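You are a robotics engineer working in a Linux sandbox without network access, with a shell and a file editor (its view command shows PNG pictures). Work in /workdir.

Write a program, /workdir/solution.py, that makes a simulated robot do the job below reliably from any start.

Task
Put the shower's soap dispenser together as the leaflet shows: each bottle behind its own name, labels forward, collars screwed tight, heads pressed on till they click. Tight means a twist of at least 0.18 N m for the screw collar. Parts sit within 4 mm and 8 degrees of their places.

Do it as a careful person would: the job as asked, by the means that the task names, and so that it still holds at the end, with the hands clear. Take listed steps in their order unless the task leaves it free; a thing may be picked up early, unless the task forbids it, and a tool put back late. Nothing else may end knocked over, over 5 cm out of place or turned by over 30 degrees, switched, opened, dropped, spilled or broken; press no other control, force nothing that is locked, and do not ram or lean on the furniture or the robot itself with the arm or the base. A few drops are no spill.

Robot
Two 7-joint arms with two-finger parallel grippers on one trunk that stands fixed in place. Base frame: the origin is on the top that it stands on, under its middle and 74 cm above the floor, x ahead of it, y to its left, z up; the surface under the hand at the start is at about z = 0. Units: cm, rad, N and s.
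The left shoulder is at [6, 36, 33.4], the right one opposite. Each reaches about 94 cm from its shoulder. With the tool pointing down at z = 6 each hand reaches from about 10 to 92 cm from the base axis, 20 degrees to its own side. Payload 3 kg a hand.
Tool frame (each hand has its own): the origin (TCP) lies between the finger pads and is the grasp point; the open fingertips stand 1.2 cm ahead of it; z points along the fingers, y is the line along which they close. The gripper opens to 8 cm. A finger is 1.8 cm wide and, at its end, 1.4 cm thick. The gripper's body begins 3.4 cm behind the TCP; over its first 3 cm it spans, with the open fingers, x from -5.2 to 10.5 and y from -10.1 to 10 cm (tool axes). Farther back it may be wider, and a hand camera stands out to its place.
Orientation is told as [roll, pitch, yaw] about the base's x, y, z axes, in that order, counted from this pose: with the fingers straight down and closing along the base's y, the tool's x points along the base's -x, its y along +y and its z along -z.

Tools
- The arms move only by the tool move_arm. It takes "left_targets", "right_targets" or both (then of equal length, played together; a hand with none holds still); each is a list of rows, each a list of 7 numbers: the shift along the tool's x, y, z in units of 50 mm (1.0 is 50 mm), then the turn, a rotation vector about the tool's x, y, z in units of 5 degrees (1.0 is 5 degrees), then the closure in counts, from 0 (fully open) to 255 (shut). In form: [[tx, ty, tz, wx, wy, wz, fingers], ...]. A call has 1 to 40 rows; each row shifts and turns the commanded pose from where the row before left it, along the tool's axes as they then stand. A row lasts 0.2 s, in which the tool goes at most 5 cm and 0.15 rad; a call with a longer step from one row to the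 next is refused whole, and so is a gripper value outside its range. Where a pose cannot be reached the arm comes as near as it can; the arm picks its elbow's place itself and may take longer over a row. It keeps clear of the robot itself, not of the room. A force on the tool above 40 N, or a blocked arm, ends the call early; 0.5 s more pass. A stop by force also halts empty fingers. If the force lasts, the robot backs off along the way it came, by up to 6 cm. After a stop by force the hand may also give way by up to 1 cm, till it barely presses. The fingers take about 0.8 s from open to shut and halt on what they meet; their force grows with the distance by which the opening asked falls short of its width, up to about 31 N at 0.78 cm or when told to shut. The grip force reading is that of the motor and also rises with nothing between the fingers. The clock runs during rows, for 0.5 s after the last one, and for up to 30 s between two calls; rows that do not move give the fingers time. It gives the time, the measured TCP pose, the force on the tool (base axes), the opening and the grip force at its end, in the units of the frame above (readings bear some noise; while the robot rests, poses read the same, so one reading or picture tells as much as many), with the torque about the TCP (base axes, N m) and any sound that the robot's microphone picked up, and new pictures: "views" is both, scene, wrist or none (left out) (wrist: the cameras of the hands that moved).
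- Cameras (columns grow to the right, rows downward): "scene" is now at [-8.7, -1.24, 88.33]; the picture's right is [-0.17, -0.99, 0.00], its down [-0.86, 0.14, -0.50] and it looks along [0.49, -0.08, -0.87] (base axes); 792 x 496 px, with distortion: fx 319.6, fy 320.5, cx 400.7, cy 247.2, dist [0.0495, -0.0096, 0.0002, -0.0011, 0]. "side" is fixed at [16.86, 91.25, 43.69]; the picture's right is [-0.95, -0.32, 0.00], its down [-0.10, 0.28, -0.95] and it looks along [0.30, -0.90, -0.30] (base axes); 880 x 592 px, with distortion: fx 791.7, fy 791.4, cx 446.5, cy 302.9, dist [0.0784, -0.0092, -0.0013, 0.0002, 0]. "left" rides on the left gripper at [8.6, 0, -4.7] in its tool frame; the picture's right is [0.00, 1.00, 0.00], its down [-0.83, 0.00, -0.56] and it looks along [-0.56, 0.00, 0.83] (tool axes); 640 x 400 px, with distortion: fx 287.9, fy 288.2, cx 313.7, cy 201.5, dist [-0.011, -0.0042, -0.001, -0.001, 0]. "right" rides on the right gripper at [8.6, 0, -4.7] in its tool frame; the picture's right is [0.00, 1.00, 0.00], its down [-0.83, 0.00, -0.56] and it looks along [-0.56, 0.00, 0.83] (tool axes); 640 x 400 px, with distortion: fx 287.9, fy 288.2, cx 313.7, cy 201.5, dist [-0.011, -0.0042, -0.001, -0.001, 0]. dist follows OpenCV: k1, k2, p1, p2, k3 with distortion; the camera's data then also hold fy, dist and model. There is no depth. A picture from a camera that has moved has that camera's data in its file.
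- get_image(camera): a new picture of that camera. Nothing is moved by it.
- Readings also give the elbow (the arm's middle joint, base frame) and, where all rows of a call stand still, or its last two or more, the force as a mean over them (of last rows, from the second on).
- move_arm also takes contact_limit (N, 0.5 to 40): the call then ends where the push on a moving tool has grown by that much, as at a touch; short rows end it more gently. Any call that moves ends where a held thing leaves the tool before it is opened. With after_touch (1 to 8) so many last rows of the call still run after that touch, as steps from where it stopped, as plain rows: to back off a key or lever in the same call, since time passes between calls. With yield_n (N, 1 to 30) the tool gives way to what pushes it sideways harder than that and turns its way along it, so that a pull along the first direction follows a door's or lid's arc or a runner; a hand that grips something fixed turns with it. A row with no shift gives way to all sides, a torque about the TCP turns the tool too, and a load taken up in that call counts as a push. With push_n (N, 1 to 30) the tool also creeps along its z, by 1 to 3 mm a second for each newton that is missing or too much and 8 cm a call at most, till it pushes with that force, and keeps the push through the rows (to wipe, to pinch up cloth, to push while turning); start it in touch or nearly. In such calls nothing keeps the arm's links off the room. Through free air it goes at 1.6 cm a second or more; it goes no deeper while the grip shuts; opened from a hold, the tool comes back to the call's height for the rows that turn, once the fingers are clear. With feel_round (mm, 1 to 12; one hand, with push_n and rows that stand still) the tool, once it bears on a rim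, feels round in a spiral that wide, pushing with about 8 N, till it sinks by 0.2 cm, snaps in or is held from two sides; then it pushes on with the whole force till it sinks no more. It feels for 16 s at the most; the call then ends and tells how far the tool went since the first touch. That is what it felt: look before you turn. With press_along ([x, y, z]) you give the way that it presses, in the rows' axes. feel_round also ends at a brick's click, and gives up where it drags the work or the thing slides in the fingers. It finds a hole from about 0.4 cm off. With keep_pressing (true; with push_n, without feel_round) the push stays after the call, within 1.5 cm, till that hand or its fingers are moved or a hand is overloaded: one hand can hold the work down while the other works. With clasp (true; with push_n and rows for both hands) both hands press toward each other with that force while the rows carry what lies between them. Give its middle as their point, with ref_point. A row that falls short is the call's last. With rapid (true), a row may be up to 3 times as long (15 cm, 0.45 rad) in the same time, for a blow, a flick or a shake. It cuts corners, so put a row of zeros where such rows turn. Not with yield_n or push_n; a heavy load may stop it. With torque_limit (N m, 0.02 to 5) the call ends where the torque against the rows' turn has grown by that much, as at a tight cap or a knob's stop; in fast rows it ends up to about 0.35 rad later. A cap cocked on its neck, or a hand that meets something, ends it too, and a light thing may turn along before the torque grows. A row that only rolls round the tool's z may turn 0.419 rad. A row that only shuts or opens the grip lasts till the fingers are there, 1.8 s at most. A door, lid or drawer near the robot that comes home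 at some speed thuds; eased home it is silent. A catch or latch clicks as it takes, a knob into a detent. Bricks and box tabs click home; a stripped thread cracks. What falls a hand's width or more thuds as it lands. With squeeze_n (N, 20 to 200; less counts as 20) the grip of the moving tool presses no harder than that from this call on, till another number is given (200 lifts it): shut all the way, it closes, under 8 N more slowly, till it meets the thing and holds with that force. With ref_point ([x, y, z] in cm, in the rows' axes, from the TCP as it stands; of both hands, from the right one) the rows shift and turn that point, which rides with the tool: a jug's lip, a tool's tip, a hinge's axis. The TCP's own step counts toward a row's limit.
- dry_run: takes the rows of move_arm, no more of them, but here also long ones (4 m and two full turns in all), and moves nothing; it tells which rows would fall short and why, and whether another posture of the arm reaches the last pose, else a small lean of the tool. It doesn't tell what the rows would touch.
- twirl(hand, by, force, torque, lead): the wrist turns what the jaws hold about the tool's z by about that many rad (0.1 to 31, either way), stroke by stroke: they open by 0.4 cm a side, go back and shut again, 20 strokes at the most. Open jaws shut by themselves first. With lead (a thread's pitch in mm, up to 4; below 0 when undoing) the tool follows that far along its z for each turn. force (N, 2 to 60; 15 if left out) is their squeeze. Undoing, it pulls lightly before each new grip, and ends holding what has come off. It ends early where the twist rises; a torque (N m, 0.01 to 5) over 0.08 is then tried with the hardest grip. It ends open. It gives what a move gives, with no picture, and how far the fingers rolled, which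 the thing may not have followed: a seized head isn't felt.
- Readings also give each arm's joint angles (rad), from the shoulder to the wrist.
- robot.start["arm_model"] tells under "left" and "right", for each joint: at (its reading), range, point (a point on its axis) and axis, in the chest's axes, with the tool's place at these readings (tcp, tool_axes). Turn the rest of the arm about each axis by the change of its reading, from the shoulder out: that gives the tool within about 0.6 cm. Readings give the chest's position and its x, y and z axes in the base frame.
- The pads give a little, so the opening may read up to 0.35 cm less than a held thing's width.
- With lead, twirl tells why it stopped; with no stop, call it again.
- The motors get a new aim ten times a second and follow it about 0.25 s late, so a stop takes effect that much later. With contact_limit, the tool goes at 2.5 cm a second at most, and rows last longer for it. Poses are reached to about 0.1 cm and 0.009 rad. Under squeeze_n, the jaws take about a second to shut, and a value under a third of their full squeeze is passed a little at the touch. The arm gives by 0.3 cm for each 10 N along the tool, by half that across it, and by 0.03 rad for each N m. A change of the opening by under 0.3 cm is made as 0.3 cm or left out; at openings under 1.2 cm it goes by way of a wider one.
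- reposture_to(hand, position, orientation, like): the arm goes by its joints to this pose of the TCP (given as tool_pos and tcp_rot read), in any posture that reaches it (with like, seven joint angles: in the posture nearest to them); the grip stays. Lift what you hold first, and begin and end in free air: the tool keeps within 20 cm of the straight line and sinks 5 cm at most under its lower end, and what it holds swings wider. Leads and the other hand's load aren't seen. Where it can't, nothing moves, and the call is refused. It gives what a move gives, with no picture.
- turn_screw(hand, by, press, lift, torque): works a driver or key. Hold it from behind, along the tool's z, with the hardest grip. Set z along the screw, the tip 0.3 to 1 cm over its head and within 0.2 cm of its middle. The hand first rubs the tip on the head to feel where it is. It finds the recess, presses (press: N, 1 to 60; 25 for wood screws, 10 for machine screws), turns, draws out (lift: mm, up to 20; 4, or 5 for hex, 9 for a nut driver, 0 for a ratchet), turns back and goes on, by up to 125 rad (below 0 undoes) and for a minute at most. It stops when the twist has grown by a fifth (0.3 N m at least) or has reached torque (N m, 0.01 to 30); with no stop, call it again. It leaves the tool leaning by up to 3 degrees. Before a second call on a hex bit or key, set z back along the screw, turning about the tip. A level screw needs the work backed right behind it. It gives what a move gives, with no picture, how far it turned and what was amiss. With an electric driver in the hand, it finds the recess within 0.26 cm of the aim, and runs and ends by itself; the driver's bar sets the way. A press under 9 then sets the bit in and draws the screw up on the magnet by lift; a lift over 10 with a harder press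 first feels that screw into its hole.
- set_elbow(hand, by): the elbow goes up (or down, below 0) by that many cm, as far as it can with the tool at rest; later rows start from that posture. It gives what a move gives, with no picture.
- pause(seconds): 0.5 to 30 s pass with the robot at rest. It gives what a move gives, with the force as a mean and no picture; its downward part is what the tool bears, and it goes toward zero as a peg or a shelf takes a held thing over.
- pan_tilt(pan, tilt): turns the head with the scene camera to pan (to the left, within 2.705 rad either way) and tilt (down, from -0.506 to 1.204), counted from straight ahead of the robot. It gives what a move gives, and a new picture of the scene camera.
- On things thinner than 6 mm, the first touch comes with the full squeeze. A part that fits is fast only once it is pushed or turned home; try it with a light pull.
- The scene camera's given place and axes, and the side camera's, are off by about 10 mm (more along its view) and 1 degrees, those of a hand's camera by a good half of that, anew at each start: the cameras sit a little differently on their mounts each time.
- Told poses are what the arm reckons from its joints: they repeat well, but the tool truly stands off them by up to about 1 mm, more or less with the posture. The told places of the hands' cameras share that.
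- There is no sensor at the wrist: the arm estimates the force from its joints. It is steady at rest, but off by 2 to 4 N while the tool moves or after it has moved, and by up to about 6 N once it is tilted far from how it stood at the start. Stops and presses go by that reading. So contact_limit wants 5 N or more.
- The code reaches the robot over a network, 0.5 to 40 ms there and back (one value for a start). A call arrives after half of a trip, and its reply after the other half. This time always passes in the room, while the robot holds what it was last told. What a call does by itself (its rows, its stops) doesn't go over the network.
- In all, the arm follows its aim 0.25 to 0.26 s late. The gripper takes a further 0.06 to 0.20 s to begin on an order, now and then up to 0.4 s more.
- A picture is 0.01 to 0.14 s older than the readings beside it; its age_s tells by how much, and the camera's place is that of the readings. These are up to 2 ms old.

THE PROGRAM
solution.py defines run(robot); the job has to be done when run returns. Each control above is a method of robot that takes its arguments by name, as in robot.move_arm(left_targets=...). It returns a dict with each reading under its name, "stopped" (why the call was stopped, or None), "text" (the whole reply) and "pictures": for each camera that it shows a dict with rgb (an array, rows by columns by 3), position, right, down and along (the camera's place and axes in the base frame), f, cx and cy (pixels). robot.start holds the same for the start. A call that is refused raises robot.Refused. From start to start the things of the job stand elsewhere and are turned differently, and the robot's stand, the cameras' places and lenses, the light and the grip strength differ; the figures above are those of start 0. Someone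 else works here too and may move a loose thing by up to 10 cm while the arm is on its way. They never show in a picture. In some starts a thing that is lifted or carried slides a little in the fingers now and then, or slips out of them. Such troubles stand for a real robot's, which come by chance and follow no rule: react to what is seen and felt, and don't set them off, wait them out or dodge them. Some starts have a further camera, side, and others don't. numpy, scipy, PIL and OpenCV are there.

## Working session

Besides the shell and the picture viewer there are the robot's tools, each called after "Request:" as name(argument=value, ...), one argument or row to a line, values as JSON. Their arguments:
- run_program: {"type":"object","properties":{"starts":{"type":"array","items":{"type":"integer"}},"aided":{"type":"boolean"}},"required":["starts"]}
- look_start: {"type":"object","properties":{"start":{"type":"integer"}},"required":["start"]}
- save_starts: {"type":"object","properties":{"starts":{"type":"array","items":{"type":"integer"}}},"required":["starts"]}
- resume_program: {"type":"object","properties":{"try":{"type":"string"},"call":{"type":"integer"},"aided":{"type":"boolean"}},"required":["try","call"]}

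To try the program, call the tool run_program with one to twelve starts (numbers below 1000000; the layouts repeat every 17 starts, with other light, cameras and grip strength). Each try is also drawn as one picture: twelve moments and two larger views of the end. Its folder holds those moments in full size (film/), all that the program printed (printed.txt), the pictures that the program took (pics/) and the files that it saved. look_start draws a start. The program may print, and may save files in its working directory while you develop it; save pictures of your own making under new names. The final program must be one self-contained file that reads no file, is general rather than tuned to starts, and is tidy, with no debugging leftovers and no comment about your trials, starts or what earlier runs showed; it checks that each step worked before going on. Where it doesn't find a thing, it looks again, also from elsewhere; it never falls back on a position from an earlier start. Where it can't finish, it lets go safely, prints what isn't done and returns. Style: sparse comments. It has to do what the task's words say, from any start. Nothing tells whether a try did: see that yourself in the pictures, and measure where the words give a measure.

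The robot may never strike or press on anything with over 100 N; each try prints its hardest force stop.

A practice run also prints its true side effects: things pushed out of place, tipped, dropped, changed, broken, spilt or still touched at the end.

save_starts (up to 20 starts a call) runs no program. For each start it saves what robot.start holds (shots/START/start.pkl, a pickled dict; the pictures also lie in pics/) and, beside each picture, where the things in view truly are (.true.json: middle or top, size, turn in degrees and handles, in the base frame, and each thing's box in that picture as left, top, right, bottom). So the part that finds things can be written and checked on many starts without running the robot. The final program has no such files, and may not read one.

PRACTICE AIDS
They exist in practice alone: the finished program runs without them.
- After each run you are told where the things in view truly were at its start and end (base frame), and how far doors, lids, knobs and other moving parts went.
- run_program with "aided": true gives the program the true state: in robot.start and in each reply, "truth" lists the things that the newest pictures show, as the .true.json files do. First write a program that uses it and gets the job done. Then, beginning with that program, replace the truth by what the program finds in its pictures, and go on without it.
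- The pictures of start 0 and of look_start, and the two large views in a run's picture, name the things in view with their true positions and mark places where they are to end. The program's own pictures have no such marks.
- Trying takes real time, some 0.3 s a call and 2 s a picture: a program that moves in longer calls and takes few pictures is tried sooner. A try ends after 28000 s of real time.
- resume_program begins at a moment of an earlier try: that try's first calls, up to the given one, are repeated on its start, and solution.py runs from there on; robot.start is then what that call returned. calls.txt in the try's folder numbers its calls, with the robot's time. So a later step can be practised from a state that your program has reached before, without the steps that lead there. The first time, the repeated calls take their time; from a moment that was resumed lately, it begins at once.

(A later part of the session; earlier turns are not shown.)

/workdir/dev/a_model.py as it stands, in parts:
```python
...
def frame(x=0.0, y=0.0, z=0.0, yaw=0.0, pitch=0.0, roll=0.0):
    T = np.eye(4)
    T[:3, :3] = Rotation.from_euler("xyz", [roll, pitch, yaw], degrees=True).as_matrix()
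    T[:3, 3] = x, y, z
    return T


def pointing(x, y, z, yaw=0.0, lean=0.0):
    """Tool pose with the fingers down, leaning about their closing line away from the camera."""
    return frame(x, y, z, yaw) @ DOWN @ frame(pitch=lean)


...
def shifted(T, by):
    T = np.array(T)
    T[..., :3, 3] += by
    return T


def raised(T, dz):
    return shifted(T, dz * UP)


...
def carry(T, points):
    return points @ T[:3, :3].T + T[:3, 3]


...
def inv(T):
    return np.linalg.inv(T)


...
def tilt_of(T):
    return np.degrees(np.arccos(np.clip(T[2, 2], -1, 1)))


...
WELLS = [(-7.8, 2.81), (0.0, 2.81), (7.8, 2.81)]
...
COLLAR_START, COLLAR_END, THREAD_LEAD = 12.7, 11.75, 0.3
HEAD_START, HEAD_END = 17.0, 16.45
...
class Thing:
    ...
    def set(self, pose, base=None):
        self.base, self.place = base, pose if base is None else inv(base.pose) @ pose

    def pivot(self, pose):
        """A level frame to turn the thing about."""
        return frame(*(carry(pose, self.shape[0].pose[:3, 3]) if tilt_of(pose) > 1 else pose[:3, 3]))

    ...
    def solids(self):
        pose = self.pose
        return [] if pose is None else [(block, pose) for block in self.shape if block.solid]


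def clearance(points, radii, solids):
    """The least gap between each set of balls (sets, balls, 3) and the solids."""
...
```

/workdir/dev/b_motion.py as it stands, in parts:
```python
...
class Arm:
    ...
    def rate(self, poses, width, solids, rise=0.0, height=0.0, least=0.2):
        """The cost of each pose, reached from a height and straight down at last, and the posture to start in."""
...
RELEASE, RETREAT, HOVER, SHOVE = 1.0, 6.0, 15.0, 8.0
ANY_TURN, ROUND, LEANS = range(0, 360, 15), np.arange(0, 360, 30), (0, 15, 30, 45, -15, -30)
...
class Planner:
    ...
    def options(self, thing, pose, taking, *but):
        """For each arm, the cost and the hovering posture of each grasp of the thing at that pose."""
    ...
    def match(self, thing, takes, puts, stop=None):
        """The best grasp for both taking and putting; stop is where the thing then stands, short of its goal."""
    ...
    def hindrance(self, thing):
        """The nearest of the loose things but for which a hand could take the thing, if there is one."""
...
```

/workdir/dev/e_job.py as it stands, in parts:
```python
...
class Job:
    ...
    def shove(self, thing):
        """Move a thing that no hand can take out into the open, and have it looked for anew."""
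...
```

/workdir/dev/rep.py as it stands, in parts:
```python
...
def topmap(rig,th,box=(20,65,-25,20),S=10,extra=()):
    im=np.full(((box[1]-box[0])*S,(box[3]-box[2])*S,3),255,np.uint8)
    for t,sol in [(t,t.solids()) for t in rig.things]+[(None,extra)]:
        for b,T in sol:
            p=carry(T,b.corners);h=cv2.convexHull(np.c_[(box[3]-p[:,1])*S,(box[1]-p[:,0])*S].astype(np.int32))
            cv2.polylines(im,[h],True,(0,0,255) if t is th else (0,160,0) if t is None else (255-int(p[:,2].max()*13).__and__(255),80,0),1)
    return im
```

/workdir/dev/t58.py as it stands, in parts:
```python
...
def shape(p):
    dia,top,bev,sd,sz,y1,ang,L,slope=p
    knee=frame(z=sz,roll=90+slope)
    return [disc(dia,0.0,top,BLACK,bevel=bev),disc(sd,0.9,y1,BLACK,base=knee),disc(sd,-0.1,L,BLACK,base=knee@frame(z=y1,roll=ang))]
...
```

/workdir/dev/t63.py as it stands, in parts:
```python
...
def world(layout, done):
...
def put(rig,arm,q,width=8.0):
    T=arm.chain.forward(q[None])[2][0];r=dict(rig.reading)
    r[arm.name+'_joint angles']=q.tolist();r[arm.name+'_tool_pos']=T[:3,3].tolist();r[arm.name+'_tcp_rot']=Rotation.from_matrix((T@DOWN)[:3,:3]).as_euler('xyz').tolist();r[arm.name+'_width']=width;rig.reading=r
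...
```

Request:
run_program(
  starts=[107,108,109,110,111,112],
)

```text
start 107: the program ran to its end; ended at 1136 s after 534 calls; force stops 0; side effects: none; picture: runs/049_start107/film.png
truly, at the start (base frame, cm): dispenser caddy middle [44.9, -17.0, 1.8], turned -176.0 degrees; drip tray middle [26.8, -4.5, 1.1], turned 173.0 degrees; green dispenser bottle middle [40.4, 25.9, 6.1], turned -100.0 degrees; dip pump middle [43.0, -35.3, 8.8], turned -79.0 degrees; orange dispenser bottle middle [22.8, 7.3, 6.1], turned -112.0 degrees; dip pump middle [44.2, -41.2, 8.8], turned -79.0 degrees; blue dispenser bottle middle [33.2, 15.5, 6.1], turned -134.0 degrees; dip pump middle [45.4, -47.1, 8.8], turned -79.0 degrees; screw collar middle [27.1, -18.4, 1.0], turned 115.0 degrees; pump head middle [17.4, -21.5, 1.1], turned -83.0 degrees; screw collar middle [34.3, -33.2, 1.0], turned 106.0 degrees; pump head middle [21.0, -26.6, 1.1], turned -113.0 degrees; screw collar middle [32.4, -43.1, 1.0], turned 82.0 degrees; pump head middle [25.2, -42.7, 1.1], turned -97.0 degrees; pump stand middle [44.2, -41.2, 6.1], turned -79.0 degrees; leaflet middle [66.3, 17.6, 13.3], turned -82.0 degrees
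truly, at the end (base frame, cm): dispenser caddy middle [44.9, -17.0, 1.8], turned -176.0 degrees; drip tray middle [44.8, -13.7, 3.9], turned -176.0 degrees; green dispenser bottle middle [53.0, -19.2, 7.1], turned -176.0 degrees; dip pump middle [37.4, -20.4, 9.8], turned -57.0 degrees; orange dispenser bottle middle [45.2, -19.9, 7.1], turned -176.0 degrees; dip pump middle [45.2, -20.0, 9.8], turned -62.0 degrees; blue dispenser bottle middle [37.5, -20.4, 7.1], turned -176.0 degrees; dip pump middle [53.0, -19.2, 9.8], turned -33.0 degrees; screw collar middle [53.0, -19.2, 12.7], turned 162.0 degrees; pump head middle [45.1, -18.5, 17.4], turned -175.0 degrees; screw collar middle [45.2, -19.9, 12.7], turned 119.0 degrees; pump head middle [37.3, -18.9, 17.4], turned -176.0 degrees; screw collar middle [37.5, -20.4, 12.7], turned -117.0 degrees; pump head middle [52.9, -17.7, 17.4], turned -176.0 degrees
the collar is not where it was
no clear way for the left arm
the head has been put down, to be taken anew

start 108: the program ran to its end; ended at 1270 s after 619 calls; force stops 0; side effects: none; picture: runs/049_start108/film.png
truly, at the start (base frame, cm): dispenser caddy middle [47.1, -8.7, 1.8], turned -91.0 degrees; drip tray middle [27.8, -12.8, 1.1], turned -115.0 degrees; green dispenser bottle middle [49.0, 17.8, 6.1], turned 107.0 degrees; dip pump middle [45.4, -33.4, 8.8], turned -60.0 degrees; orange dispenser bottle middle [27.1, 12.4, 6.1], turned -88.0 degrees; dip pump middle [48.3, -38.6, 8.8], turned -60.0 degrees; blue dispenser bottle middle [33.5, 4.7, 6.1], turned 173.0 degrees; dip pump middle [51.3, -43.8, 8.8], turned -60.0 degrees; screw collar middle [32.3, -28.5, 1.0], turned 94.0 degrees; pump head middle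 [22.0, -25.8, 1.1], turned -87.0 degrees; screw collar middle [34.9, -36.7, 1.0], turned 78.0 degrees; pump head middle [25.2, -30.8, 1.1], turned -63.0 degrees; screw collar middle [33.2, -45.4, 1.0], turned 109.0 degrees; pump head middle [26.7, -41.5, 1.1], turned -105.0 degrees; pump stand middle [48.3, -38.6, 6.1], turned -60.0 degrees; leaflet middle [69.1, 12.9, 13.3], turned -93.0 degrees
truly, at the end (base frame, cm): dispenser caddy middle [47.1, -8.7, 1.8], turned -91.0 degrees; drip tray middle [43.7, -8.5, 3.9], turned -92.0 degrees; green dispenser bottle middle [50.2, -1.0, 7.1], turned -91.0 degrees; dip pump middle [49.8, -16.6, 9.8], turned -53.0 degrees; orange dispenser bottle middle [50.0, -8.8, 7.1], turned -91.0 degrees; dip pump middle [50.0, -8.8, 9.8], turned -29.0 degrees; blue dispenser bottle middle [49.8, -16.6, 7.1], turned -92.0 degrees; dip pump middle [50.1, -1.1, 9.8], turned -9.0 degrees; screw collar middle [50.2, -1.0, 12.7], turned 117.0 degrees; pump head middle [48.7, -1.0, 17.4], turned -91.0 degrees; screw collar middle [49.8, -16.6, 12.7], turned 176.0 degrees; pump head middle [48.5, -8.8, 17.5], turned -92.0 degrees; screw collar middle [50.0, -8.8, 12.7], turned 168.0 degrees; pump head middle [48.3, -16.5, 17.4], turned -92.0 degrees
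the green bottle has slipped out of the left hand
the green bottle has slipped out of the left hand
the green bottle has been put down, to be taken anew
the green bottle has been put down, to be taken anew

start 109: the program ran to its end; ended at 1708 s after 744 calls; force stops 0; side effects: none; picture: runs/049_start109/film.png
truly, at the start (base frame, cm): dispenser caddy middle [39.0, 9.7, 1.8], turned 127.0 degrees; drip tray middle [18.8, 11.5, 1.1], turned -84.0 degrees; green dispenser bottle middle [49.6, 43.1, 6.1], turned -100.0 degrees; dip pump middle [44.6, -10.3, 8.8], turned -73.0 degrees; orange dispenser bottle middle [26.0, 28.9, 6.1], turned -138.0 degrees; dip pump middle [46.4, -16.0, 8.8], turned -73.0 degrees; blue dispenser bottle middle [50.7, 33.4, 6.1], turned -139.0 degrees; dip pump middle [48.2, -21.8, 8.8], turned -73.0 degrees; screw collar middle [35.0, -8.0, 1.0], turned 85.0 degrees; pump head middle [15.9, -3.2, 1.1], turned -90.0 degrees; screw collar middle [35.6, -15.8, 1.0], turned -38.0 degrees; pump head middle [28.5, -15.5, 1.1], turned -61.0 degrees; screw collar middle [34.2, -24.6, 1.0], turned 28.0 degrees; pump head middle [13.7, -9.3, 1.1], turned -61.0 degrees; pump stand middle [46.4, -16.0, 6.1], turned -73.0 degrees; leaflet middle [67.7, 39.1, 13.3], turned -94.0 degrees
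truly, at the end (base frame, cm): dispenser caddy middle [39.0, 9.7, 1.8], turned 127.0 degrees; drip tray middle [41.8, 11.8, 3.9], turned -53.0 degrees; green dispenser bottle middle [41.6, 1.8, 7.1], turned 128.0 degrees; dip pump middle [32.1, 14.3, 9.8], turned -24.0 degrees; orange dispenser bottle middle [36.8, 8.1, 7.1], turned 127.0 degrees; dip pump middle [36.9, 8.1, 9.8], turned -42.0 degrees; blue dispenser bottle middle [32.1, 14.2, 7.1], turned 128.0 degrees; dip pump middle [41.7, 1.8, 9.8], turned -28.0 degrees; screw collar middle [41.6, 1.8, 12.7], turned 88.0 degrees; pump head middle [38.0, 9.0, 17.4], turned 127.0 degrees; screw collar middle [36.8, 8.1, 12.7], turned -50.0 degrees; pump head middle [42.8, 2.7, 17.5], turned 128.0 degrees; screw collar middle [32.1, 14.2, 12.7], turned 42.0 degrees; pump head middle [41.3, -5.1, 0.8], turned -35.0 degrees
the collar is not where it was
the head has slipped out of the right hand
no hand could take the head from where it was
no hand could take the head from where it was
no hand could take the head from where it was
no hand could take the head from where it was
no hand could take the head from where it was
no hand could take the head from where it was
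no hand could take the head from where it was
no hand could take the head from where it was
no hand could take the head from where it was
no hand could take the head from where it was
no hand could take the head from where it was
no hand could take the head from where it was
no hand could take the head from where it was
no hand could take the head from where it was
no hand could take the head from where it was
no hand could take the head from where it was
no hand could take the head from where it was
no hand could take the head from where it was
no hand could take the head from where it was
Not done: putting the head in its place, and what comes after it; it fails again and again

start 110: the program ran to its end; ended at 1017 s after 512 calls; force stops 0; side effects: none; picture: runs/049_start110/film.png
truly, at the start (base frame, cm): dispenser caddy middle [40.5, 0.8, 1.8], turned -65.0 degrees; drip tray middle [18.3, 12.4, 1.1], turned -95.0 degrees; green dispenser bottle middle [37.8, 20.5, 6.1], turned -85.0 degrees; dip pump middle [50.2, -23.1, 8.8], turned -73.0 degrees; orange dispenser bottle middle [32.5, 30.1, 6.1], turned -102.0 degrees; dip pump middle [51.9, -28.8, 8.8], turned -73.0 degrees; blue dispenser bottle middle [45.7, 26.0, 6.1], turned -15.0 degrees; dip pump middle [53.7, -34.6, 8.8], turned -73.0 degrees; screw collar middle [35.5, -21.2, 1.0], turned 101.0 degrees; pump head middle [16.6, -11.5, 1.1], turned -126.0 degrees; screw collar middle [40.1, -31.5, 1.0], turned 82.0 degrees; pump head middle [24.2, -23.4, 1.1], turned -72.0 degrees; screw collar middle [33.3, -28.7, 1.0], turned 104.0 degrees; pump head middle [24.1, -29.4, 1.1], turned -109.0 degrees; pump stand middle [51.9, -28.8, 6.1], turned -73.0 degrees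; leaflet middle [65.5, 33.4, 13.3], turned -87.0 degrees
truly, at the end (base frame, cm): dispenser caddy middle [40.5, 0.8, 1.8], turned -65.0 degrees; drip tray middle [37.5, -0.5, 3.9], turned 114.0 degrees; green dispenser bottle middle [39.9, 9.1, 7.1], turned -65.0 degrees; dip pump middle [46.3, -5.1, 9.8], turned -65.0 degrees; orange dispenser bottle middle [43.1, 2.0, 7.1], turned -66.0 degrees; dip pump middle [43.1, 2.1, 9.8], turned -35.0 degrees; blue dispenser bottle middle [46.3, -5.1, 7.1], turned -64.0 degrees; dip pump middle [39.9, 9.0, 9.8], turned -21.0 degrees; screw collar middle [39.9, 9.1, 12.7], turned 119.0 degrees; pump head middle [38.5, 8.4, 17.4], turned -65.0 degrees; screw collar middle [46.3, -5.1, 12.7], turned 105.0 degrees; pump head middle [41.8, 1.4, 17.5], turned -64.0 degrees; screw collar middle [43.1, 2.0, 12.7], turned 119.0 degrees; pump head middle [45.0, -5.7, 17.5], turned -65.0 degrees

start 111: the program ran to its end; ended at 1105 s after 537 calls; force stops 0; side effects: none; picture: runs/049_start111/film.png
truly, at the start (base frame, cm): dispenser caddy middle [54.9, 3.4, 1.8], turned -6.0 degrees; drip tray middle [29.6, 15.7, 1.1], turned -67.0 degrees; green dispenser bottle middle [44.2, 40.9, 6.1], turned 52.0 degrees; dip pump middle [44.5, -11.7, 8.8], turned -80.0 degrees; orange dispenser bottle middle [25.7, 30.1, 6.1], turned -99.0 degrees; dip pump middle [45.5, -17.6, 8.8], turned -80.0 degrees; blue dispenser bottle middle [47.9, 22.4, 6.1], turned 172.0 degrees; dip pump middle [46.5, -23.5, 8.8], turned -80.0 degrees; screw collar middle [35.3, -2.8, 1.0], turned 98.0 degrees; pump head middle [25.7, -1.4, 1.1], turned -56.0 degrees; screw collar middle [35.1, -13.0, 1.0], turned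 72.0 degrees; pump head middle [20.6, -12.6, 1.1], turned 168.0 degrees; screw collar middle [35.4, -24.9, 1.0], turned 55.0 degrees; pump head middle [16.3, -21.3, 1.1], turned 54.0 degrees; leaflet middle [65.3, 40.7, 13.3], turned -85.0 degrees; pump stand middle [45.5, -17.6, 6.1], turned -80.0 degrees
truly, at the end (base frame, cm): dispenser caddy middle [54.9, 3.4, 1.8], turned -6.0 degrees; drip tray middle [54.5, -0.1, 3.9], turned 174.0 degrees; green dispenser bottle middle [47.5, 7.0, 7.1], turned -5.0 degrees; dip pump middle [63.0, 5.4, 9.8], turned -52.0 degrees; orange dispenser bottle middle [55.2, 6.1, 7.1], turned -6.0 degrees; dip pump middle [55.2, 6.2, 9.8], turned -52.0 degrees; blue dispenser bottle middle [63.0, 5.4, 7.1], turned -5.0 degrees; dip pump middle [47.5, 6.9, 9.8], turned -53.0 degrees; screw collar middle [47.5, 7.0, 12.7], turned 119.0 degrees; pump head middle [47.4, 5.5, 17.5], turned -7.0 degrees; screw collar middle [55.2, 6.1, 12.7], turned 88.0 degrees; pump head middle [55.1, 4.7, 17.5], turned -5.0 degrees; screw collar middle [63.0, 5.4, 12.7], turned 93.0 degrees; pump head middle [62.9, 3.9, 17.4], turned -4.0 degrees
the orange bottle has been put down, to be taken anew
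the head has been put down, to be taken anew

start 112: the program ran to its end; ended at 1260 s after 588 calls; force stops 0; side effects: none; picture: runs/049_start112/film.png
truly, at the start (base frame, cm): dispenser caddy middle [39.7, 1.5, 1.8], turned -175.0 degrees; drip tray middle [28.0, -14.5, 1.1], turned 179.0 degrees; green dispenser bottle middle [39.6, 24.1, 6.1], turned -122.0 degrees; dip pump middle [50.7, -23.6, 8.8], turned -88.0 degrees; orange dispenser bottle middle [17.8, 8.1, 6.1], turned -138.0 degrees; dip pump middle [51.0, -29.6, 8.8], turned -88.0 degrees; blue dispenser bottle middle [30.6, 13.9, 6.1], turned 126.0 degrees; dip pump middle [51.2, -35.6, 8.8], turned -88.0 degrees; screw collar middle [40.4, -26.0, 1.0], turned -82.0 degrees; pump head middle [20.7, -24.0, 1.1], turned -62.0 degrees; screw collar middle [31.6, -25.5, 1.0], turned -95.0 degrees; pump head middle [13.4, -24.0, 1.1], turned -76.0 degrees; screw collar middle [34.0, -36.4, 1.0], turned 121.0 degrees; pump head middle [26.1, -38.8, 1.1], turned -89.0 degrees; leaflet middle [67.5, 19.6, 13.3], turned -100.0 degrees; pump stand middle [51.0, -29.6, 6.1], turned -88.0 degrees
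truly, at the end (base frame, cm): dispenser caddy middle [39.7, 1.5, 1.8], turned -175.0 degrees; drip tray middle [39.5, 4.9, 3.9], turned 5.0 degrees; green dispenser bottle middle [47.8, -0.7, 7.1], turned -176.0 degrees; dip pump middle [32.2, -1.8, 9.8], turned -54.0 degrees; orange dispenser bottle middle [40.0, -1.3, 7.1], turned -175.0 degrees; dip pump middle [40.0, -1.3, 9.8], turned -56.0 degrees; blue dispenser bottle middle [32.2, -1.8, 7.1], turned -175.0 degrees; dip pump middle [47.8, -0.7, 9.8], turned -69.0 degrees; screw collar middle [47.8, -0.7, 12.7], turned -48.0 degrees; pump head middle [39.9, 0.2, 17.4], turned -177.0 degrees; screw collar middle [40.0, -1.3, 12.7], turned -69.0 degrees; pump head middle [32.1, -0.3, 17.5], turned -176.0 degrees; screw collar middle [32.2, -1.8, 12.7], turned 46.0 degrees; pump head middle [47.7, 0.8, 17.4], turned -176.0 degrees
the tray is not where it was
the blue bottle has slipped out of the right hand
the blue bottle has been put down, to be taken anew
the left hand did not get where it was to go
the head does not go into its place
```

```bash
cd /workdir; ls runs/049_start109/pics | wc -l; ls runs/049_start109/pics | tail -8; tail -30 runs/049_start109/calls.txt | tr '\n' ';'
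```

```text
392
791_left.json
791_left.png
795_left.json
795_left.png
799_left.json
799_left.png
802_left.json
802_left.png
715 1627.2 s reposture_to;716 1628.5 s move_arm;717 1629.4 s move_arm;718 1630.6 s move_arm;719 1631.9 s reposture_to;720 1632.8 s move_arm;721 1645.0 s move_arm;722 1649.1 s reposture_to;723 1650.8 s move_arm;724 1651.7 s move_arm;725 1652.9 s move_arm;726 1657.1 s reposture_to;727 1658.2 s move_arm;728 1659.1 s move_arm;729 1660.4 s move_arm;730 1661.6 s reposture_to;731 1662.5 s move_arm;732 1674.2 s move_arm;733 1678.3 s reposture_to;734 1679.8 s move_arm;735 1680.8 s move_arm;736 1682.0 s move_arm;737 1686.1 s reposture_to;738 1687.2 s move_arm;739 1688.2 s move_arm;740 1689.4 s move_arm;741 1690.7 s reposture_to;742 1691.6 s move_arm;743 1705.0 s reposture_to;744 1708.4 s reposture_to;
```

View /workdir/runs/049_start109/film.png

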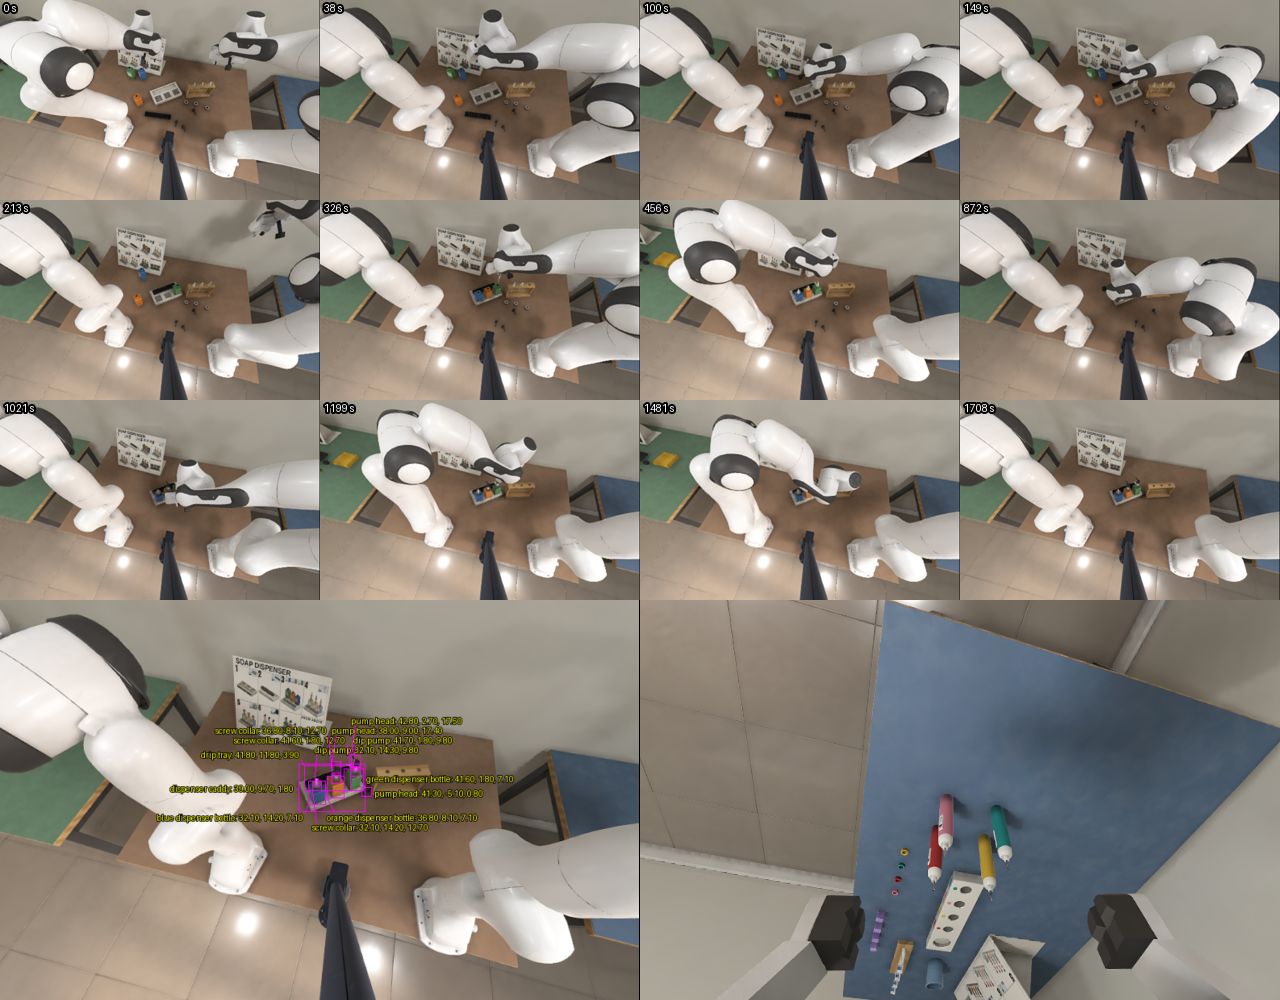

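```bash
cd /workdir/dev; python - <<'E'
import cv2,numpy as np
ims=[cv2.imread(f'/workdir/runs/049_start109/pics/{n}_left.png') for n in (791,795,799,802)]
cv2.imwrite('/workdir/v/a.png',np.vstack([np.hstack(ims[:2]),np.hstack(ims[2:])]))
E
sed -n 1,60p t63.py
```

```text
from rep import *
import lib
def world(layout, done):
    start=pickle.load(open(f'/workdir/shots/{layout}/start.pkl','rb'));job=Job(Fake(start));rig=job.rig;sc=job.scene
    T=lib.true_things(globals(),lib.layout(layout));used=[]
    for t in rig.things:
        c=[u for u in T if u.name==t.name and u not in used]
        if c: used.append(c[0]);t.set(c[0].pose)
    sc.tray.set(sc.caddy.pose@frame(0,SLOT_Y,TRAY_Z),sc.caddy)
    for k,w in enumerate(WELLS):
        list(sc.bottles.values())[k].set(sc.caddy.pose@frame(*w,BOTTLE_Z),sc.caddy);sc.pumps[k].set(sc.caddy.pose@frame(*w,PUMP_Z),sc.caddy);sc.collars[k].set(sc.caddy.pose@frame(*w,COLLAR_END),sc.caddy)
    return job,rig,sc
def put(rig,arm,q,width=8.0):
    T=arm.chain.forward(q[None])[2][0];r=dict(rig.reading)
    r[arm.name+'_joint angles']=q.tolist();r[arm.name+'_tool_pos']=T[:3,3].tolist();r[arm.name+'_tcp_rot']=Rotation.from_matrix((T@DOWN)[:3,:3]).as_euler('xyz').tolist();r[arm.name+'_width']=width;rig.reading=r
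if __name__=='__main__':
    job,rig,sc=world(13,0)
    h=min(sc.heads,key=lambda t:t.pose[0,3]);k=0
    for t in sc.heads:
        if t is not h: t.set(sc.caddy.pose@frame(*WELLS[k],HEAD_END),sc.caddy);k+=1
    goal=sc.caddy.pose@frame(*WELLS[2],HEAD_END)
    th,plan=job.planner.plan([h],goal);print(plan.cost,plan.arm.name,plan.direct,plan.posture,h.pose[:3,3])
    takes=job.planner.options(h,h.pose,True);puts=job.planner.options(h,goal,False)
    print([ (c.min(),p.min()) for (c,_),(p,_) in zip(takes,puts)], job.planner.detour(h,takes,puts).cost)
    L,R=rig.arms;put(rig,R,R.home_posture)
    tool=raised(h.pose@plan.grasp,3.5);q,s=L.chain.solve(tool[None],plan.posture);put(rig,L,q[0],2.1);print(q,s)
    solids=rig.solids(h)
    for sl in (.5,1.5):
      for z in CRUISES:
        e=L.aloft(tool,z,sl);q2,s=L.chain.solve(e[None],q[0]);print(sl,z,e[:3,3],s,L.hand_gaps(e[None],2.1,solids),L.arm_gaps(q2,solids,R.joints),clearance(*L.chain.balls(q2),solids))
```

View /workdir/v/a.png

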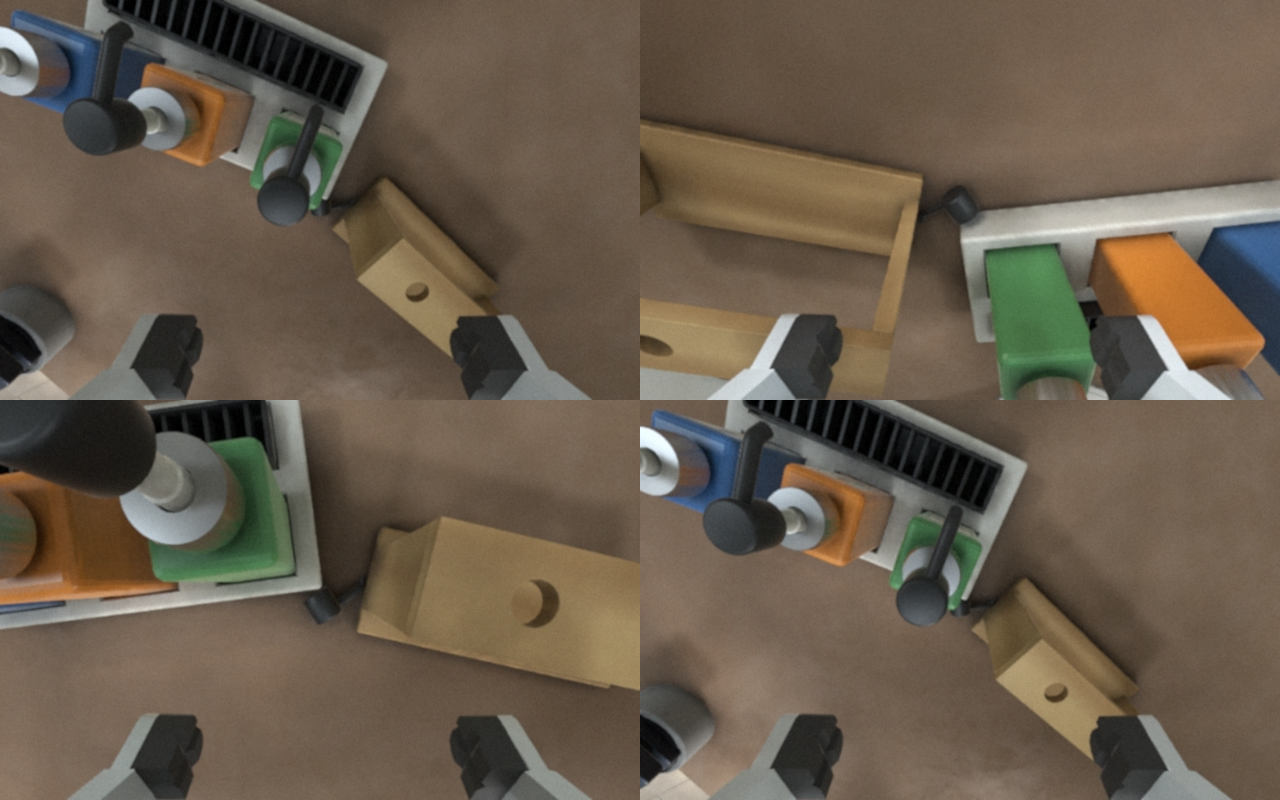

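```bash
cd /workdir/dev; cat > t84.py <<'E'
from t63 import *
import time
def case(layout,kind,rng):
    job,rig,sc=world(layout,0)
    for p in sc.pumps: p.shape=p.shape[3:]
    th=(sc.heads if kind=='head' else sc.collars)[2];was=rig.things
    rig.things=[t for t in rig.things if t.pose is not None]
    if kind=='head':
        src=th.pose
        for k in range(2): sc.heads[k].set(sc.caddy.pose@frame(*WELLS[k],HEAD_END),sc.caddy)
    else: src=sc.heads[0].pose@frame()
    goal=sc.caddy.pose@frame(*WELLS[2],HEAD_END if kind=='head' else COLLAR_START)
    lies=[l for l in th.lies() if abs(np.sin(np.radians(2*tilt_of(l))))<.3]
    while True:
        f=rng.uniform(.3,1.1);p=(1-f)*src[:2,3]+f*(sc.caddy.pose@frame(*WELLS[rng.integers(3)]))[:2,3]+rng.normal(0,4,2)
        lie=lies[rng.integers(len(lies))] if rng.random()<.4 or kind!='head' else lies[-1-rng.integers(2)]
        pose=frame(*p,0,rng.uniform(0,360))@lie
        if clearance(carry(pose,th.skin)[None],0.0,rig.solids(th))[0]>0.02: break
    th.set(pose)
    for a in rig.arms: put(rig,a,a.home_posture)
    return job,rig,sc,th,goal
if __name__=='__main__':
    part=int(sys.argv[1])
    for i in range(part,170,2):
        rng=np.random.default_rng(i);kind='head' if i%5<3 else 'collar'
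        job,rig,sc,th,goal=case(i%17,kind,rng);pl=job.planner;t0=time.time()
        def ok(*but): t=pl.options(th,th.pose,True,*but);return np.isfinite(pl.match(th,t,t).cost)
        r='take'
        if not ok():
            if pl.hindrance(th): r='hind'
            else:
                s=pl.shove(th);r='none' if not s else 'top' if s[1][2,3]>2.6+0 and np.hypot(*(s[1]-th.pivot(th.pose))[:2,3])<1.5 else 'behind'
            r+=' stand_helps' if ok(sc.stand) else ''
        print(i,kind,round(tilt_of(th.pose)),r,flush=True)
E
(OMP_NUM_THREADS=1 python t84.py 0 > ../v/m0.txt 2>&1 &) ; OMP_NUM_THREADS=1 timeout 560 python t84.py 1 > ../v/m1.txt 2>&1; sleep 5; cat ../v/m0.txt ../v/m1.txt | awk '{$1="";$3="";print}' | sort | uniq -c
```

```text
      3  collar  behind
      2  collar  none
      2  collar  none stand_helps
     53  collar  take
      8  collar  top
     16  head  behind
      3  head  behind stand_helps
      7  head  none
      3  head  none stand_helps
     66  head  take
      3  head  top
      4  head  top stand_helps
```

```bash
cd /workdir; ls runs/*/log.txt | wc -l; for f in runs/0[1-4]*/log.txt; do if grep -q "has slipped out" $f && ! grep -q DROP $f; then echo "== $f $(grep -c '> shove' $f) shoves $(grep -h 'Not done' $f | cut -c1-130)"; grep -E -A1 "has slipped out|> lose" $f | grep -E "> lose|slipped" | cut -c1-90 | grep -B1 slipped | grep lose | head -4;  fi; done
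```

```text
69
== runs/019_start5/log.txt 0 shoves [1832.4 c1107] PRINT Not done: putting the head in its place, and what comes after it; it fails again and again
[1183.5 c611] > lose head [41.7 -3.4 16. ]
== runs/027_start34/log.txt 0 shoves 
[ 146.1 c62] > lose tray [23.6 -9.  11.8]
== runs/027_start37/log.txt 0 shoves [1333.9 c629] PRINT Not done: putting the head in its place, and what comes after it; the head is nowhere to be seen
[ 285.8 c158] > lose blue bottle [42.3 23.7  5.4]
[1079.6 c522] > lose head [44.5 -6.1 19.6]
== runs/027_start43/log.txt 0 shoves 
[ 239.9 c125] > lose orange bottle [29.4 23.8  7. ]
[ 519.1 c295] > lose blue bottle [37.4 15.1  9.3]
== runs/027_start49/log.txt 0 shoves 
[ 345.7 c186] > lose orange bottle [26.5 31.4  5.8]
== runs/028_start37/log.txt 0 shoves 
[ 383.0 c225] > lose pump [ 41.2 -19.7  20.8]
== runs/028_start40/log.txt 0 shoves 
[ 216.2 c108] > lose green bottle [48.9 17.8  7.1]
== runs/028_start41/log.txt 0 shoves [1705.7 c705] PRINT Not done: putting the head in its place, and what comes after it; it fails again and again
[1055.1 c481] > lose head [15.  -8.6  3.5]
== runs/030_start41/log.txt 0 shoves 
[1260.2 c27] > lose head [20.1 -8.5 13.6]
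== runs/045_start64/log.txt 0 shoves 
[ 188.9 c92] > lose green bottle [30.  30.3  6.6]
== runs/045_start66/log.txt 1 shoves [1749.2 c859] PRINT Not done: putting the head in its place, and what comes after it; the head cannot be put down
[ 258.6 c130] > lose green bottle [ 58.1 -21.1  20.4]
[1003.7 c542] > lose collar [ 27.4 -24.8   3.5]
[1537.3 c749] > lose head [ 22.1 -15.1   6. ]
[1620.4 c801] > lose head [21.2 -8.6 13.1]
== runs/045_start70/log.txt 0 shoves [2364.7 c1310] PRINT Not done: putting the head in its place, and what comes after it; it fails again and again
[ 155.6 c64] > lose tray [ 18.9 -18.7   4. ]
[ 713.8 c371] > lose collar [ 35.7 -24.6  18.7]
== runs/045_start76/log.txt 0 shoves 
[ 265.5 c153] > lose blue bottle [45.9 25.9  7.1]
== runs/046_start86/log.txt 3 shoves 
[ 217.2 c101] > lose green bottle [26.3 30.3  6.2]
[1383.3 c656] > lose head [32.7 -0.8  6.3]
== runs/046_start94/log.txt 0 shoves 
[ 304.2 c175] > lose blue bottle [47.7 22.4  4.7]
[ 958.4 c444] > lose head [30.4  1.8 13.9]
```

```bash
cd /workdir/dev; cat > t85.py <<'E'
from t84 import *
rows=[l.split() for f in ('m0','m1') for l in open(f'../v/{f}.txt')]
ims=[]
for r in sorted(rows,key=lambda r:r[3]):
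    if r[3] in('none','top'):
        i=int(r[0]);rng=np.random.default_rng(i);job,rig,sc,th,goal=case(i%17,r[1],rng);c=th.pivot(th.pose)[:2,3].round().astype(int)
        im=topmap(rig,th,(c[0]-15,c[0]+15,c[1]-15,c[1]+15),7);cv2.putText(im,' '.join(r)[:24],(2,12),0,.42,(0,0,0));cv2.rectangle(im,(0,0),(209,209),(0,0,0));ims.append(im)
while len(ims)%6: ims.append(ims[0]*0)
cv2.imwrite('../v/a.png',np.vstack([np.hstack(ims[i:i+6]) for i in range(0,len(ims),6)]))
E
python t85.py
```

```text
(no output)
```

View /workdir/v/a.png

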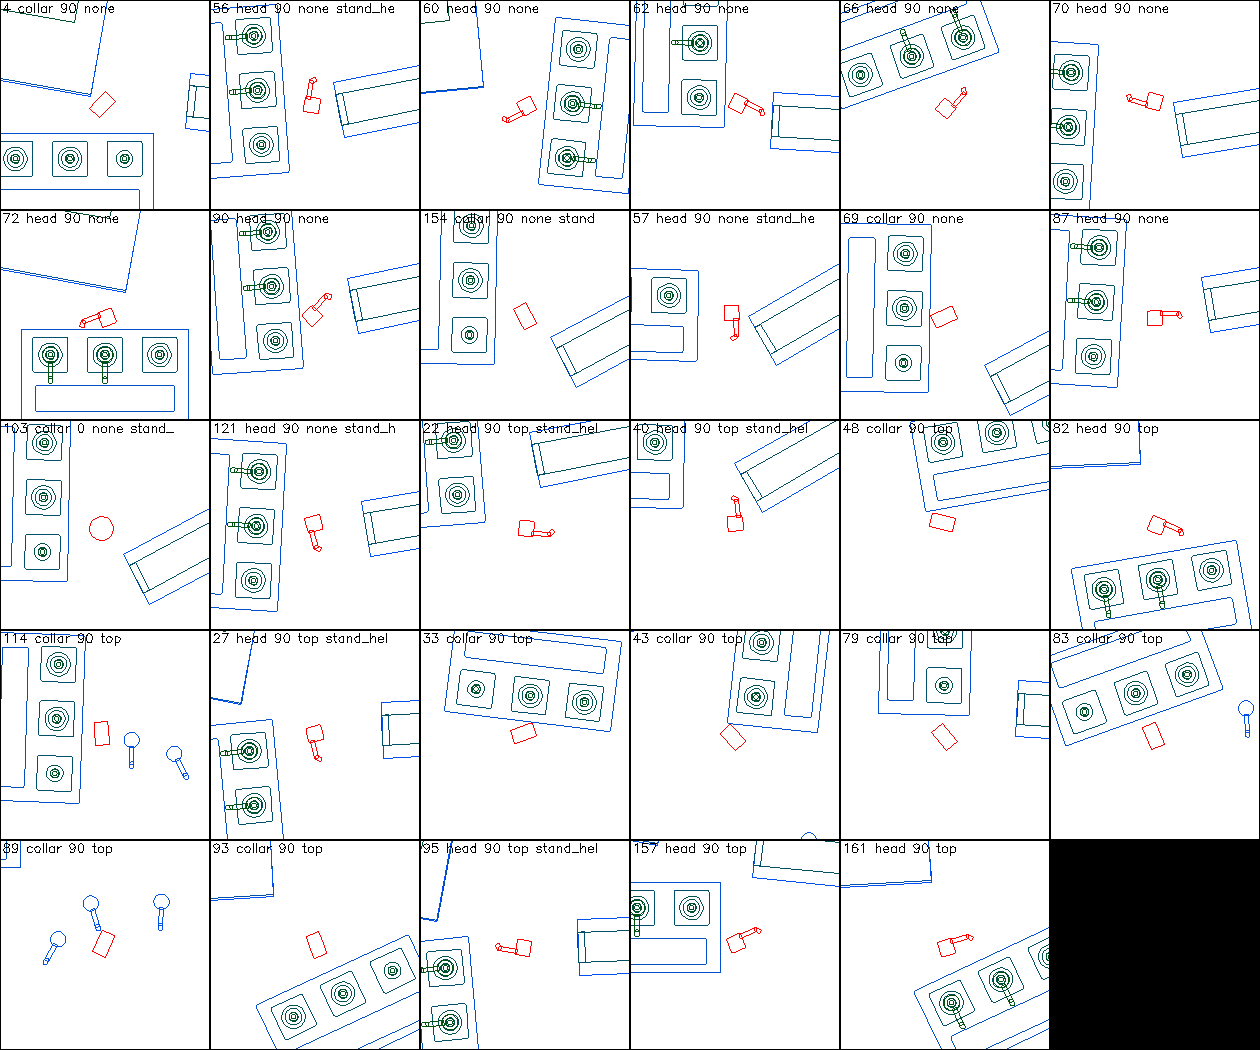

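```bash
cd /workdir/dev; cat > t86.py <<'E'
from t84 import *
rows=[l.split() for f in ('m0','m1') for l in open(f'../v/{f}.txt')]
def pinches(th):
    out=[]
    for bi,block in enumerate(b for b in th.shape[:2] if b.solid):
        c=carry(th.pose,block.corners);mid=c.mean(0) if bi==0 else carry(th.pose,np.array([0,-2.9,1.68]))
        if bi: c=c[np.linalg.norm(c-mid,axis=1)<1.2]
        for yaw in ANY_TURN:
            w=np.ptp(c@frame(yaw=yaw)[:3,1]);off=np.degrees(np.arccos(min(1,abs(frame(yaw=yaw)[:3,1]@th.pose[:3,2]))))
            for lean in (0,15,30,42,-12,-24):
                for dx in (0,.6,-.6):
                    T=pointing(*mid[:2],0,yaw,lean);T=shifted(T,dx*frame(yaw=yaw)[:3,0]);tips=1.2*T[2,2]-.9*abs(T[2,0])
                    out.append((raised(T,max(.28-tips,mid[2]+.2)),np.ceil((w+.8)*2)/2,off,bi))
    return out
def feasible(rig,th,P,*but):
    sol=rig.solids(*but);T=np.array([p[0] for p in P]);W=np.array([p[1] for p in P]);best=np.full(len(P),np.inf)
    for arm in rig.arms:
        for w in set(W): s=W==w;best[s]=np.minimum(best[s],arm.rate(T[s],w,sol,3.5,HOVER)[0])
    return np.isfinite(best)
part=int(sys.argv[1])
for r in [r for r in sorted(rows,key=lambda r:r[3]) if r[3] in('none','top','behind')][part::2]:
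    i=int(r[0]);rng=np.random.default_rng(i);job,rig,sc,th,goal=case(i%17,r[1],rng);P=pinches(th)
    off=np.array([p[2] for p in P]);bi=np.array([p[3] for p in P])
    def say(*but):
        f=feasible(rig,th,P,*but);return f"any {f.sum():3d} body {(f&(bi==0)).sum():3d} ax30 {(f&(bi==0)&(off<32)).sum():3d}"
    a=say();b=say(sc.stand);c0=sc.caddy.pose.copy();loc=carry(inv(c0),th.pivot(th.pose)[:3,3]);d=np.abs(loc[:2])-(12,6.5);way=np.zeros(3);way[d.argmax()]=-np.sign(loc[d.argmax()])*4
    sc.caddy.set(shifted(c0,c0[:3,:3]@way));print(i,r[1],r[3],'|',a,'| nostand',b,'| caddy',say(),'| both',say(sc.stand),flush=True)
E
(OMP_NUM_THREADS=1 python t86.py 0 > ../v/n0.txt 2>&1 &) ; OMP_NUM_THREADS=1 timeout 560 python t86.py 1 > ../v/n1.txt 2>&1; sleep 15; cat ../v/n0.txt ../v/n1.txt | sort -k3,3 | cut -c1-160
```

```text
0 head behind | any  81 body  71 ax30  71 | nostand any  92 body  78 ax30  77 | caddy any 154 body 138 ax30  97 | both any 175 body 155 ax30 103
1 head behind | any  27 body  27 ax30   2 | nostand any 189 body 177 ax30  95 | caddy any  34 body  34 ax30   4 | both any 254 body 241 ax30 121
10 head behind | any  13 body  13 ax30   1 | nostand any  15 body  15 ax30   1 | caddy any  72 body  72 ax30  39 | both any  77 body  77 ax30  39
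110 head behind | any 137 body 131 ax30  64 | nostand any 276 body 255 ax30 136 | caddy any 139 body 131 ax30  64 | both any 284 body 260 ax30 136
118 collar behind | any  41 body  41 ax30  20 | nostand any  41 body  41 ax30  20 | caddy any 135 body 135 ax30  59 | both any 135 body 135 ax30  59
130 head behind | any 134 body 126 ax30  62 | nostand any 143 body 135 ax30  69 | caddy any 134 body 126 ax30  62 | both any 143 body 135 ax30  69
131 head behind | any   8 body   5 ax30   5 | nostand any   8 body   5 ax30   5 | caddy any  68 body  59 ax30  48 | both any  82 body  73 ax30  51
139 collar behind | any  83 body  83 ax30  56 | nostand any  83 body  83 ax30  56 | caddy any 263 body 263 ax30  85 | both any 263 body 263 ax30  85
146 head behind | any   2 body   2 ax30   0 | nostand any   2 body   2 ax30   0 | caddy any  55 body  54 ax30  19 | both any  59 body  54 ax30  19
153 collar behind | any  39 body  39 ax30   0 | nostand any  39 body  39 ax30   0 | caddy any 239 body 239 ax30  89 | both any 239 body 239 ax30  89
160 head behind | any  87 body  83 ax30  56 | nostand any  87 body  83 ax30  56 | caddy any 209 body 199 ax30  97 | both any 209 body 199 ax30  97
166 head behind | any  36 body  34 ax30  27 | nostand any  36 body  34 ax30  27 | caddy any 204 body 193 ax30  99 | both any 204 body 193 ax30  99
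2 head behind | any  53 body  47 ax30  27 | nostand any 207 body 185 ax30 101 | caddy any 100 body  94 ax30  57 | both any 275 body 253 ax30 138
45 head behind | any   0 body   0 ax30   0 | nostand any 109 body 100 ax30  50 | caddy any   0 body   0 ax30   0 | both any 181 body 168 ax30  88
5 head behind | any   0 body   0 ax30   0 | nostand any   0 body   0 ax30   0 | caddy any  26 body  26 ax30   0 | both any  30 body  30 ax30   0
6 head behind | any 183 body 168 ax30 106 | nostand any 183 body 168 ax30 106 | caddy any 258 body 238 ax30 152 | both any 267 body 247 ax30 152
67 head behind | any  56 body  56 ax30  31 | nostand any  56 body  56 ax30  31 | caddy any 126 body 121 ax30  70 | both any 126 body 121 ax30  70
7 head behind | any  22 body  13 ax30  13 | nostand any  22 body  13 ax30  13 | caddy any 106 body  89 ax30  70 | both any 106 body  89 ax30  70
77 head behind | any  20 body  18 ax30   5 | nostand any  23 body  21 ax30   5 | caddy any  75 body  64 ax30  46 | both any 110 body  99 ax30  52
81 head behind | any  70 body  66 ax30  57 | nostand any  70 body  66 ax30  57 | caddy any 171 body 160 ax30 115 | both any 171 body 160 ax30 115
85 head behind | any 174 body 163 ax30 111 | nostand any 174 body 163 ax30 111 | caddy any 174 body 163 ax30 111 | both any 174 body 163 ax30 111
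96 head behind | any  92 body  90 ax30  57 | nostand any 278 body 256 ax30 136 | caddy any  92 body  90 ax30  57 | both any 278 body 256 ax30 136
103 collar none | any   0 body   0 ax30   0 | nostand any  37 body  37 ax30   0 | caddy any   7 body   7 ax30   0 | both any 154 body 154 ax30   0
121 head none | any   0 body   0 ax30   0 | nostand any   1 body   1 ax30   0 | caddy any   5 body   5 ax30   3 | both any  91 body  82 ax30  36
154 collar none | any   0 body   0 ax30   0 | nostand any  29 body  29 ax30   8 | caddy any   4 body   4 ax30   2 | both any 133 body 133 ax30  42
4 collar none | any   0 body   0 ax30   0 | nostand any   0 body   0 ax30   0 | caddy any   1 body   1 ax30   1 | both any   1 body   1 ax30   1
56 head none | any   0 body   0 ax30   0 | nostand any   0 body   0 ax30   0 | caddy any   0 body   0 ax30   0 | both any  51 body  44 ax30   6
57 head none | any   0 body   0 ax30   0 | nostand any  32 body  32 ax30   3 | caddy any   0 body   0 ax30   0 | both any 157 body 136 ax30  78
60 head none | any   1 body   1 ax30   1 | nostand any   1 body   1 ax30   1 | caddy any  13 body  11 ax30  10 | both any  13 body  11 ax30  10
62 head none | any   0 body   0 ax30   0 | nostand any   5 body   1 ax30   1 | caddy any   1 body   1 ax30   0 | both any  91 body  80 ax30  48
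66 head none | any   1 body   1 ax30   0 | nostand any   1 body   1 ax30   0 | caddy any  88 body  82 ax30  40 | both any  88 body  82 ax30  40
69 collar none | any   0 body   0 ax30   0 | nostand any   2 body   2 ax30   1 | caddy any  28 body  28 ax30  21 | both any  60 body  60 ax30  36
70 head none | any   0 body   0 ax30   0 | nostand any 128 body 120 ax30  82 | caddy any   9 body   7 ax30   7 | both any 233 body 216 ax30 135
72 head none | any   0 body   0 ax30   0 | nostand any   0 body   0 ax30   0 | caddy any   0 body   0 ax30   0 | both any   0 body   0 ax30   0
87 head none | any   0 body   0 ax30   0 | nostand any  40 body  29 ax30  29 | caddy any   9 body   9 ax30   3 | both any 147 body 128 ax30  88
90 head none | any   0 body   0 ax30   0 | nostand any   1 body   1 ax30   1 | caddy any   0 body   0 ax30   0 | both any  41 body  30 ax30  25
114 collar top | any   2 body   2 ax30   0 | nostand any   2 body   2 ax30   0 | caddy any  59 body  59 ax30   0 | both any  59 body  59 ax30   0
157 head top | any   6 body   6 ax30   6 | nostand any  23 body  18 ax30  18 | caddy any  32 body  31 ax30  24 | both any  77 body  70 ax30  59
161 head top | any   1 body   1 ax30   0 | nostand any   1 body   1 ax30   0 | caddy any  31 body  31 ax30   0 | both any  31 body  31 ax30   0
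22 head top | any  21 body  21 ax30   2 | nostand any  93 body  83 ax30  51 | caddy any  40 body  40 ax30   7 | both any 162 body 149 ax30  80
27 head top | any   3 body   3 ax30   0 | nostand any  40 body  40 ax30  10 | caddy any  30 body  30 ax30   7 | both any 192 body 178 ax30 115
33 collar top | any   0 body   0 ax30   0 | nostand any   0 body   0 ax30   0 | caddy any  56 body  56 ax30   5 | both any  56 body  56 ax30   5
40 head top | any  16 body  16 ax30  14 | nostand any 174 body 164 ax30  89 | caddy any  26 body  26 ax30  14 | both any 278 body 261 ax30 139
43 collar top | any   6 body   6 ax30   0 | nostand any   6 body   6 ax30   0 | caddy any 136 body 136 ax30  41 | both any 136 body 136 ax30  41
48 collar top | any  25 body  25 ax30   0 | nostand any  25 body  25 ax30   0 | caddy any 236 body 236 ax30  78 | both any 236 body 236 ax30  78
79 collar top | any  13 body  13 ax30   4 | nostand any  20 body  20 ax30   8 | caddy any  99 body  99 ax30  21 | both any 158 body 158 ax30  70
82 head top | any   0 body   0 ax30   0 | nostand any   0 body   0 ax30   0 | caddy any  36 body  32 ax30  22 | both any  36 body  32 ax30  22
83 collar top | any   1 body   1 ax30   1 | nostand any   1 body   1 ax30   1 | caddy any  66 body  66 ax30  37 | both any  66 body  66 ax30  37
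89 collar top | any   1 body   1 ax30   1 | nostand any   1 body   1 ax30   1 | caddy any   1 body   1 ax30   1 | both any   1 body   1 ax30   1
93 collar top | any  10 body  10 ax30  10 | nostand any  10 body  10 ax30  10 | caddy any 114 body 114 ax30  42 | both any 114 body 114 ax30  42
95 head top | any  15 body  15 ax30  10 | nostand any 130 body 127 ax30  72 | caddy any  70 body  66 ax30  29 | both any 222 body 209 ax30 104
```

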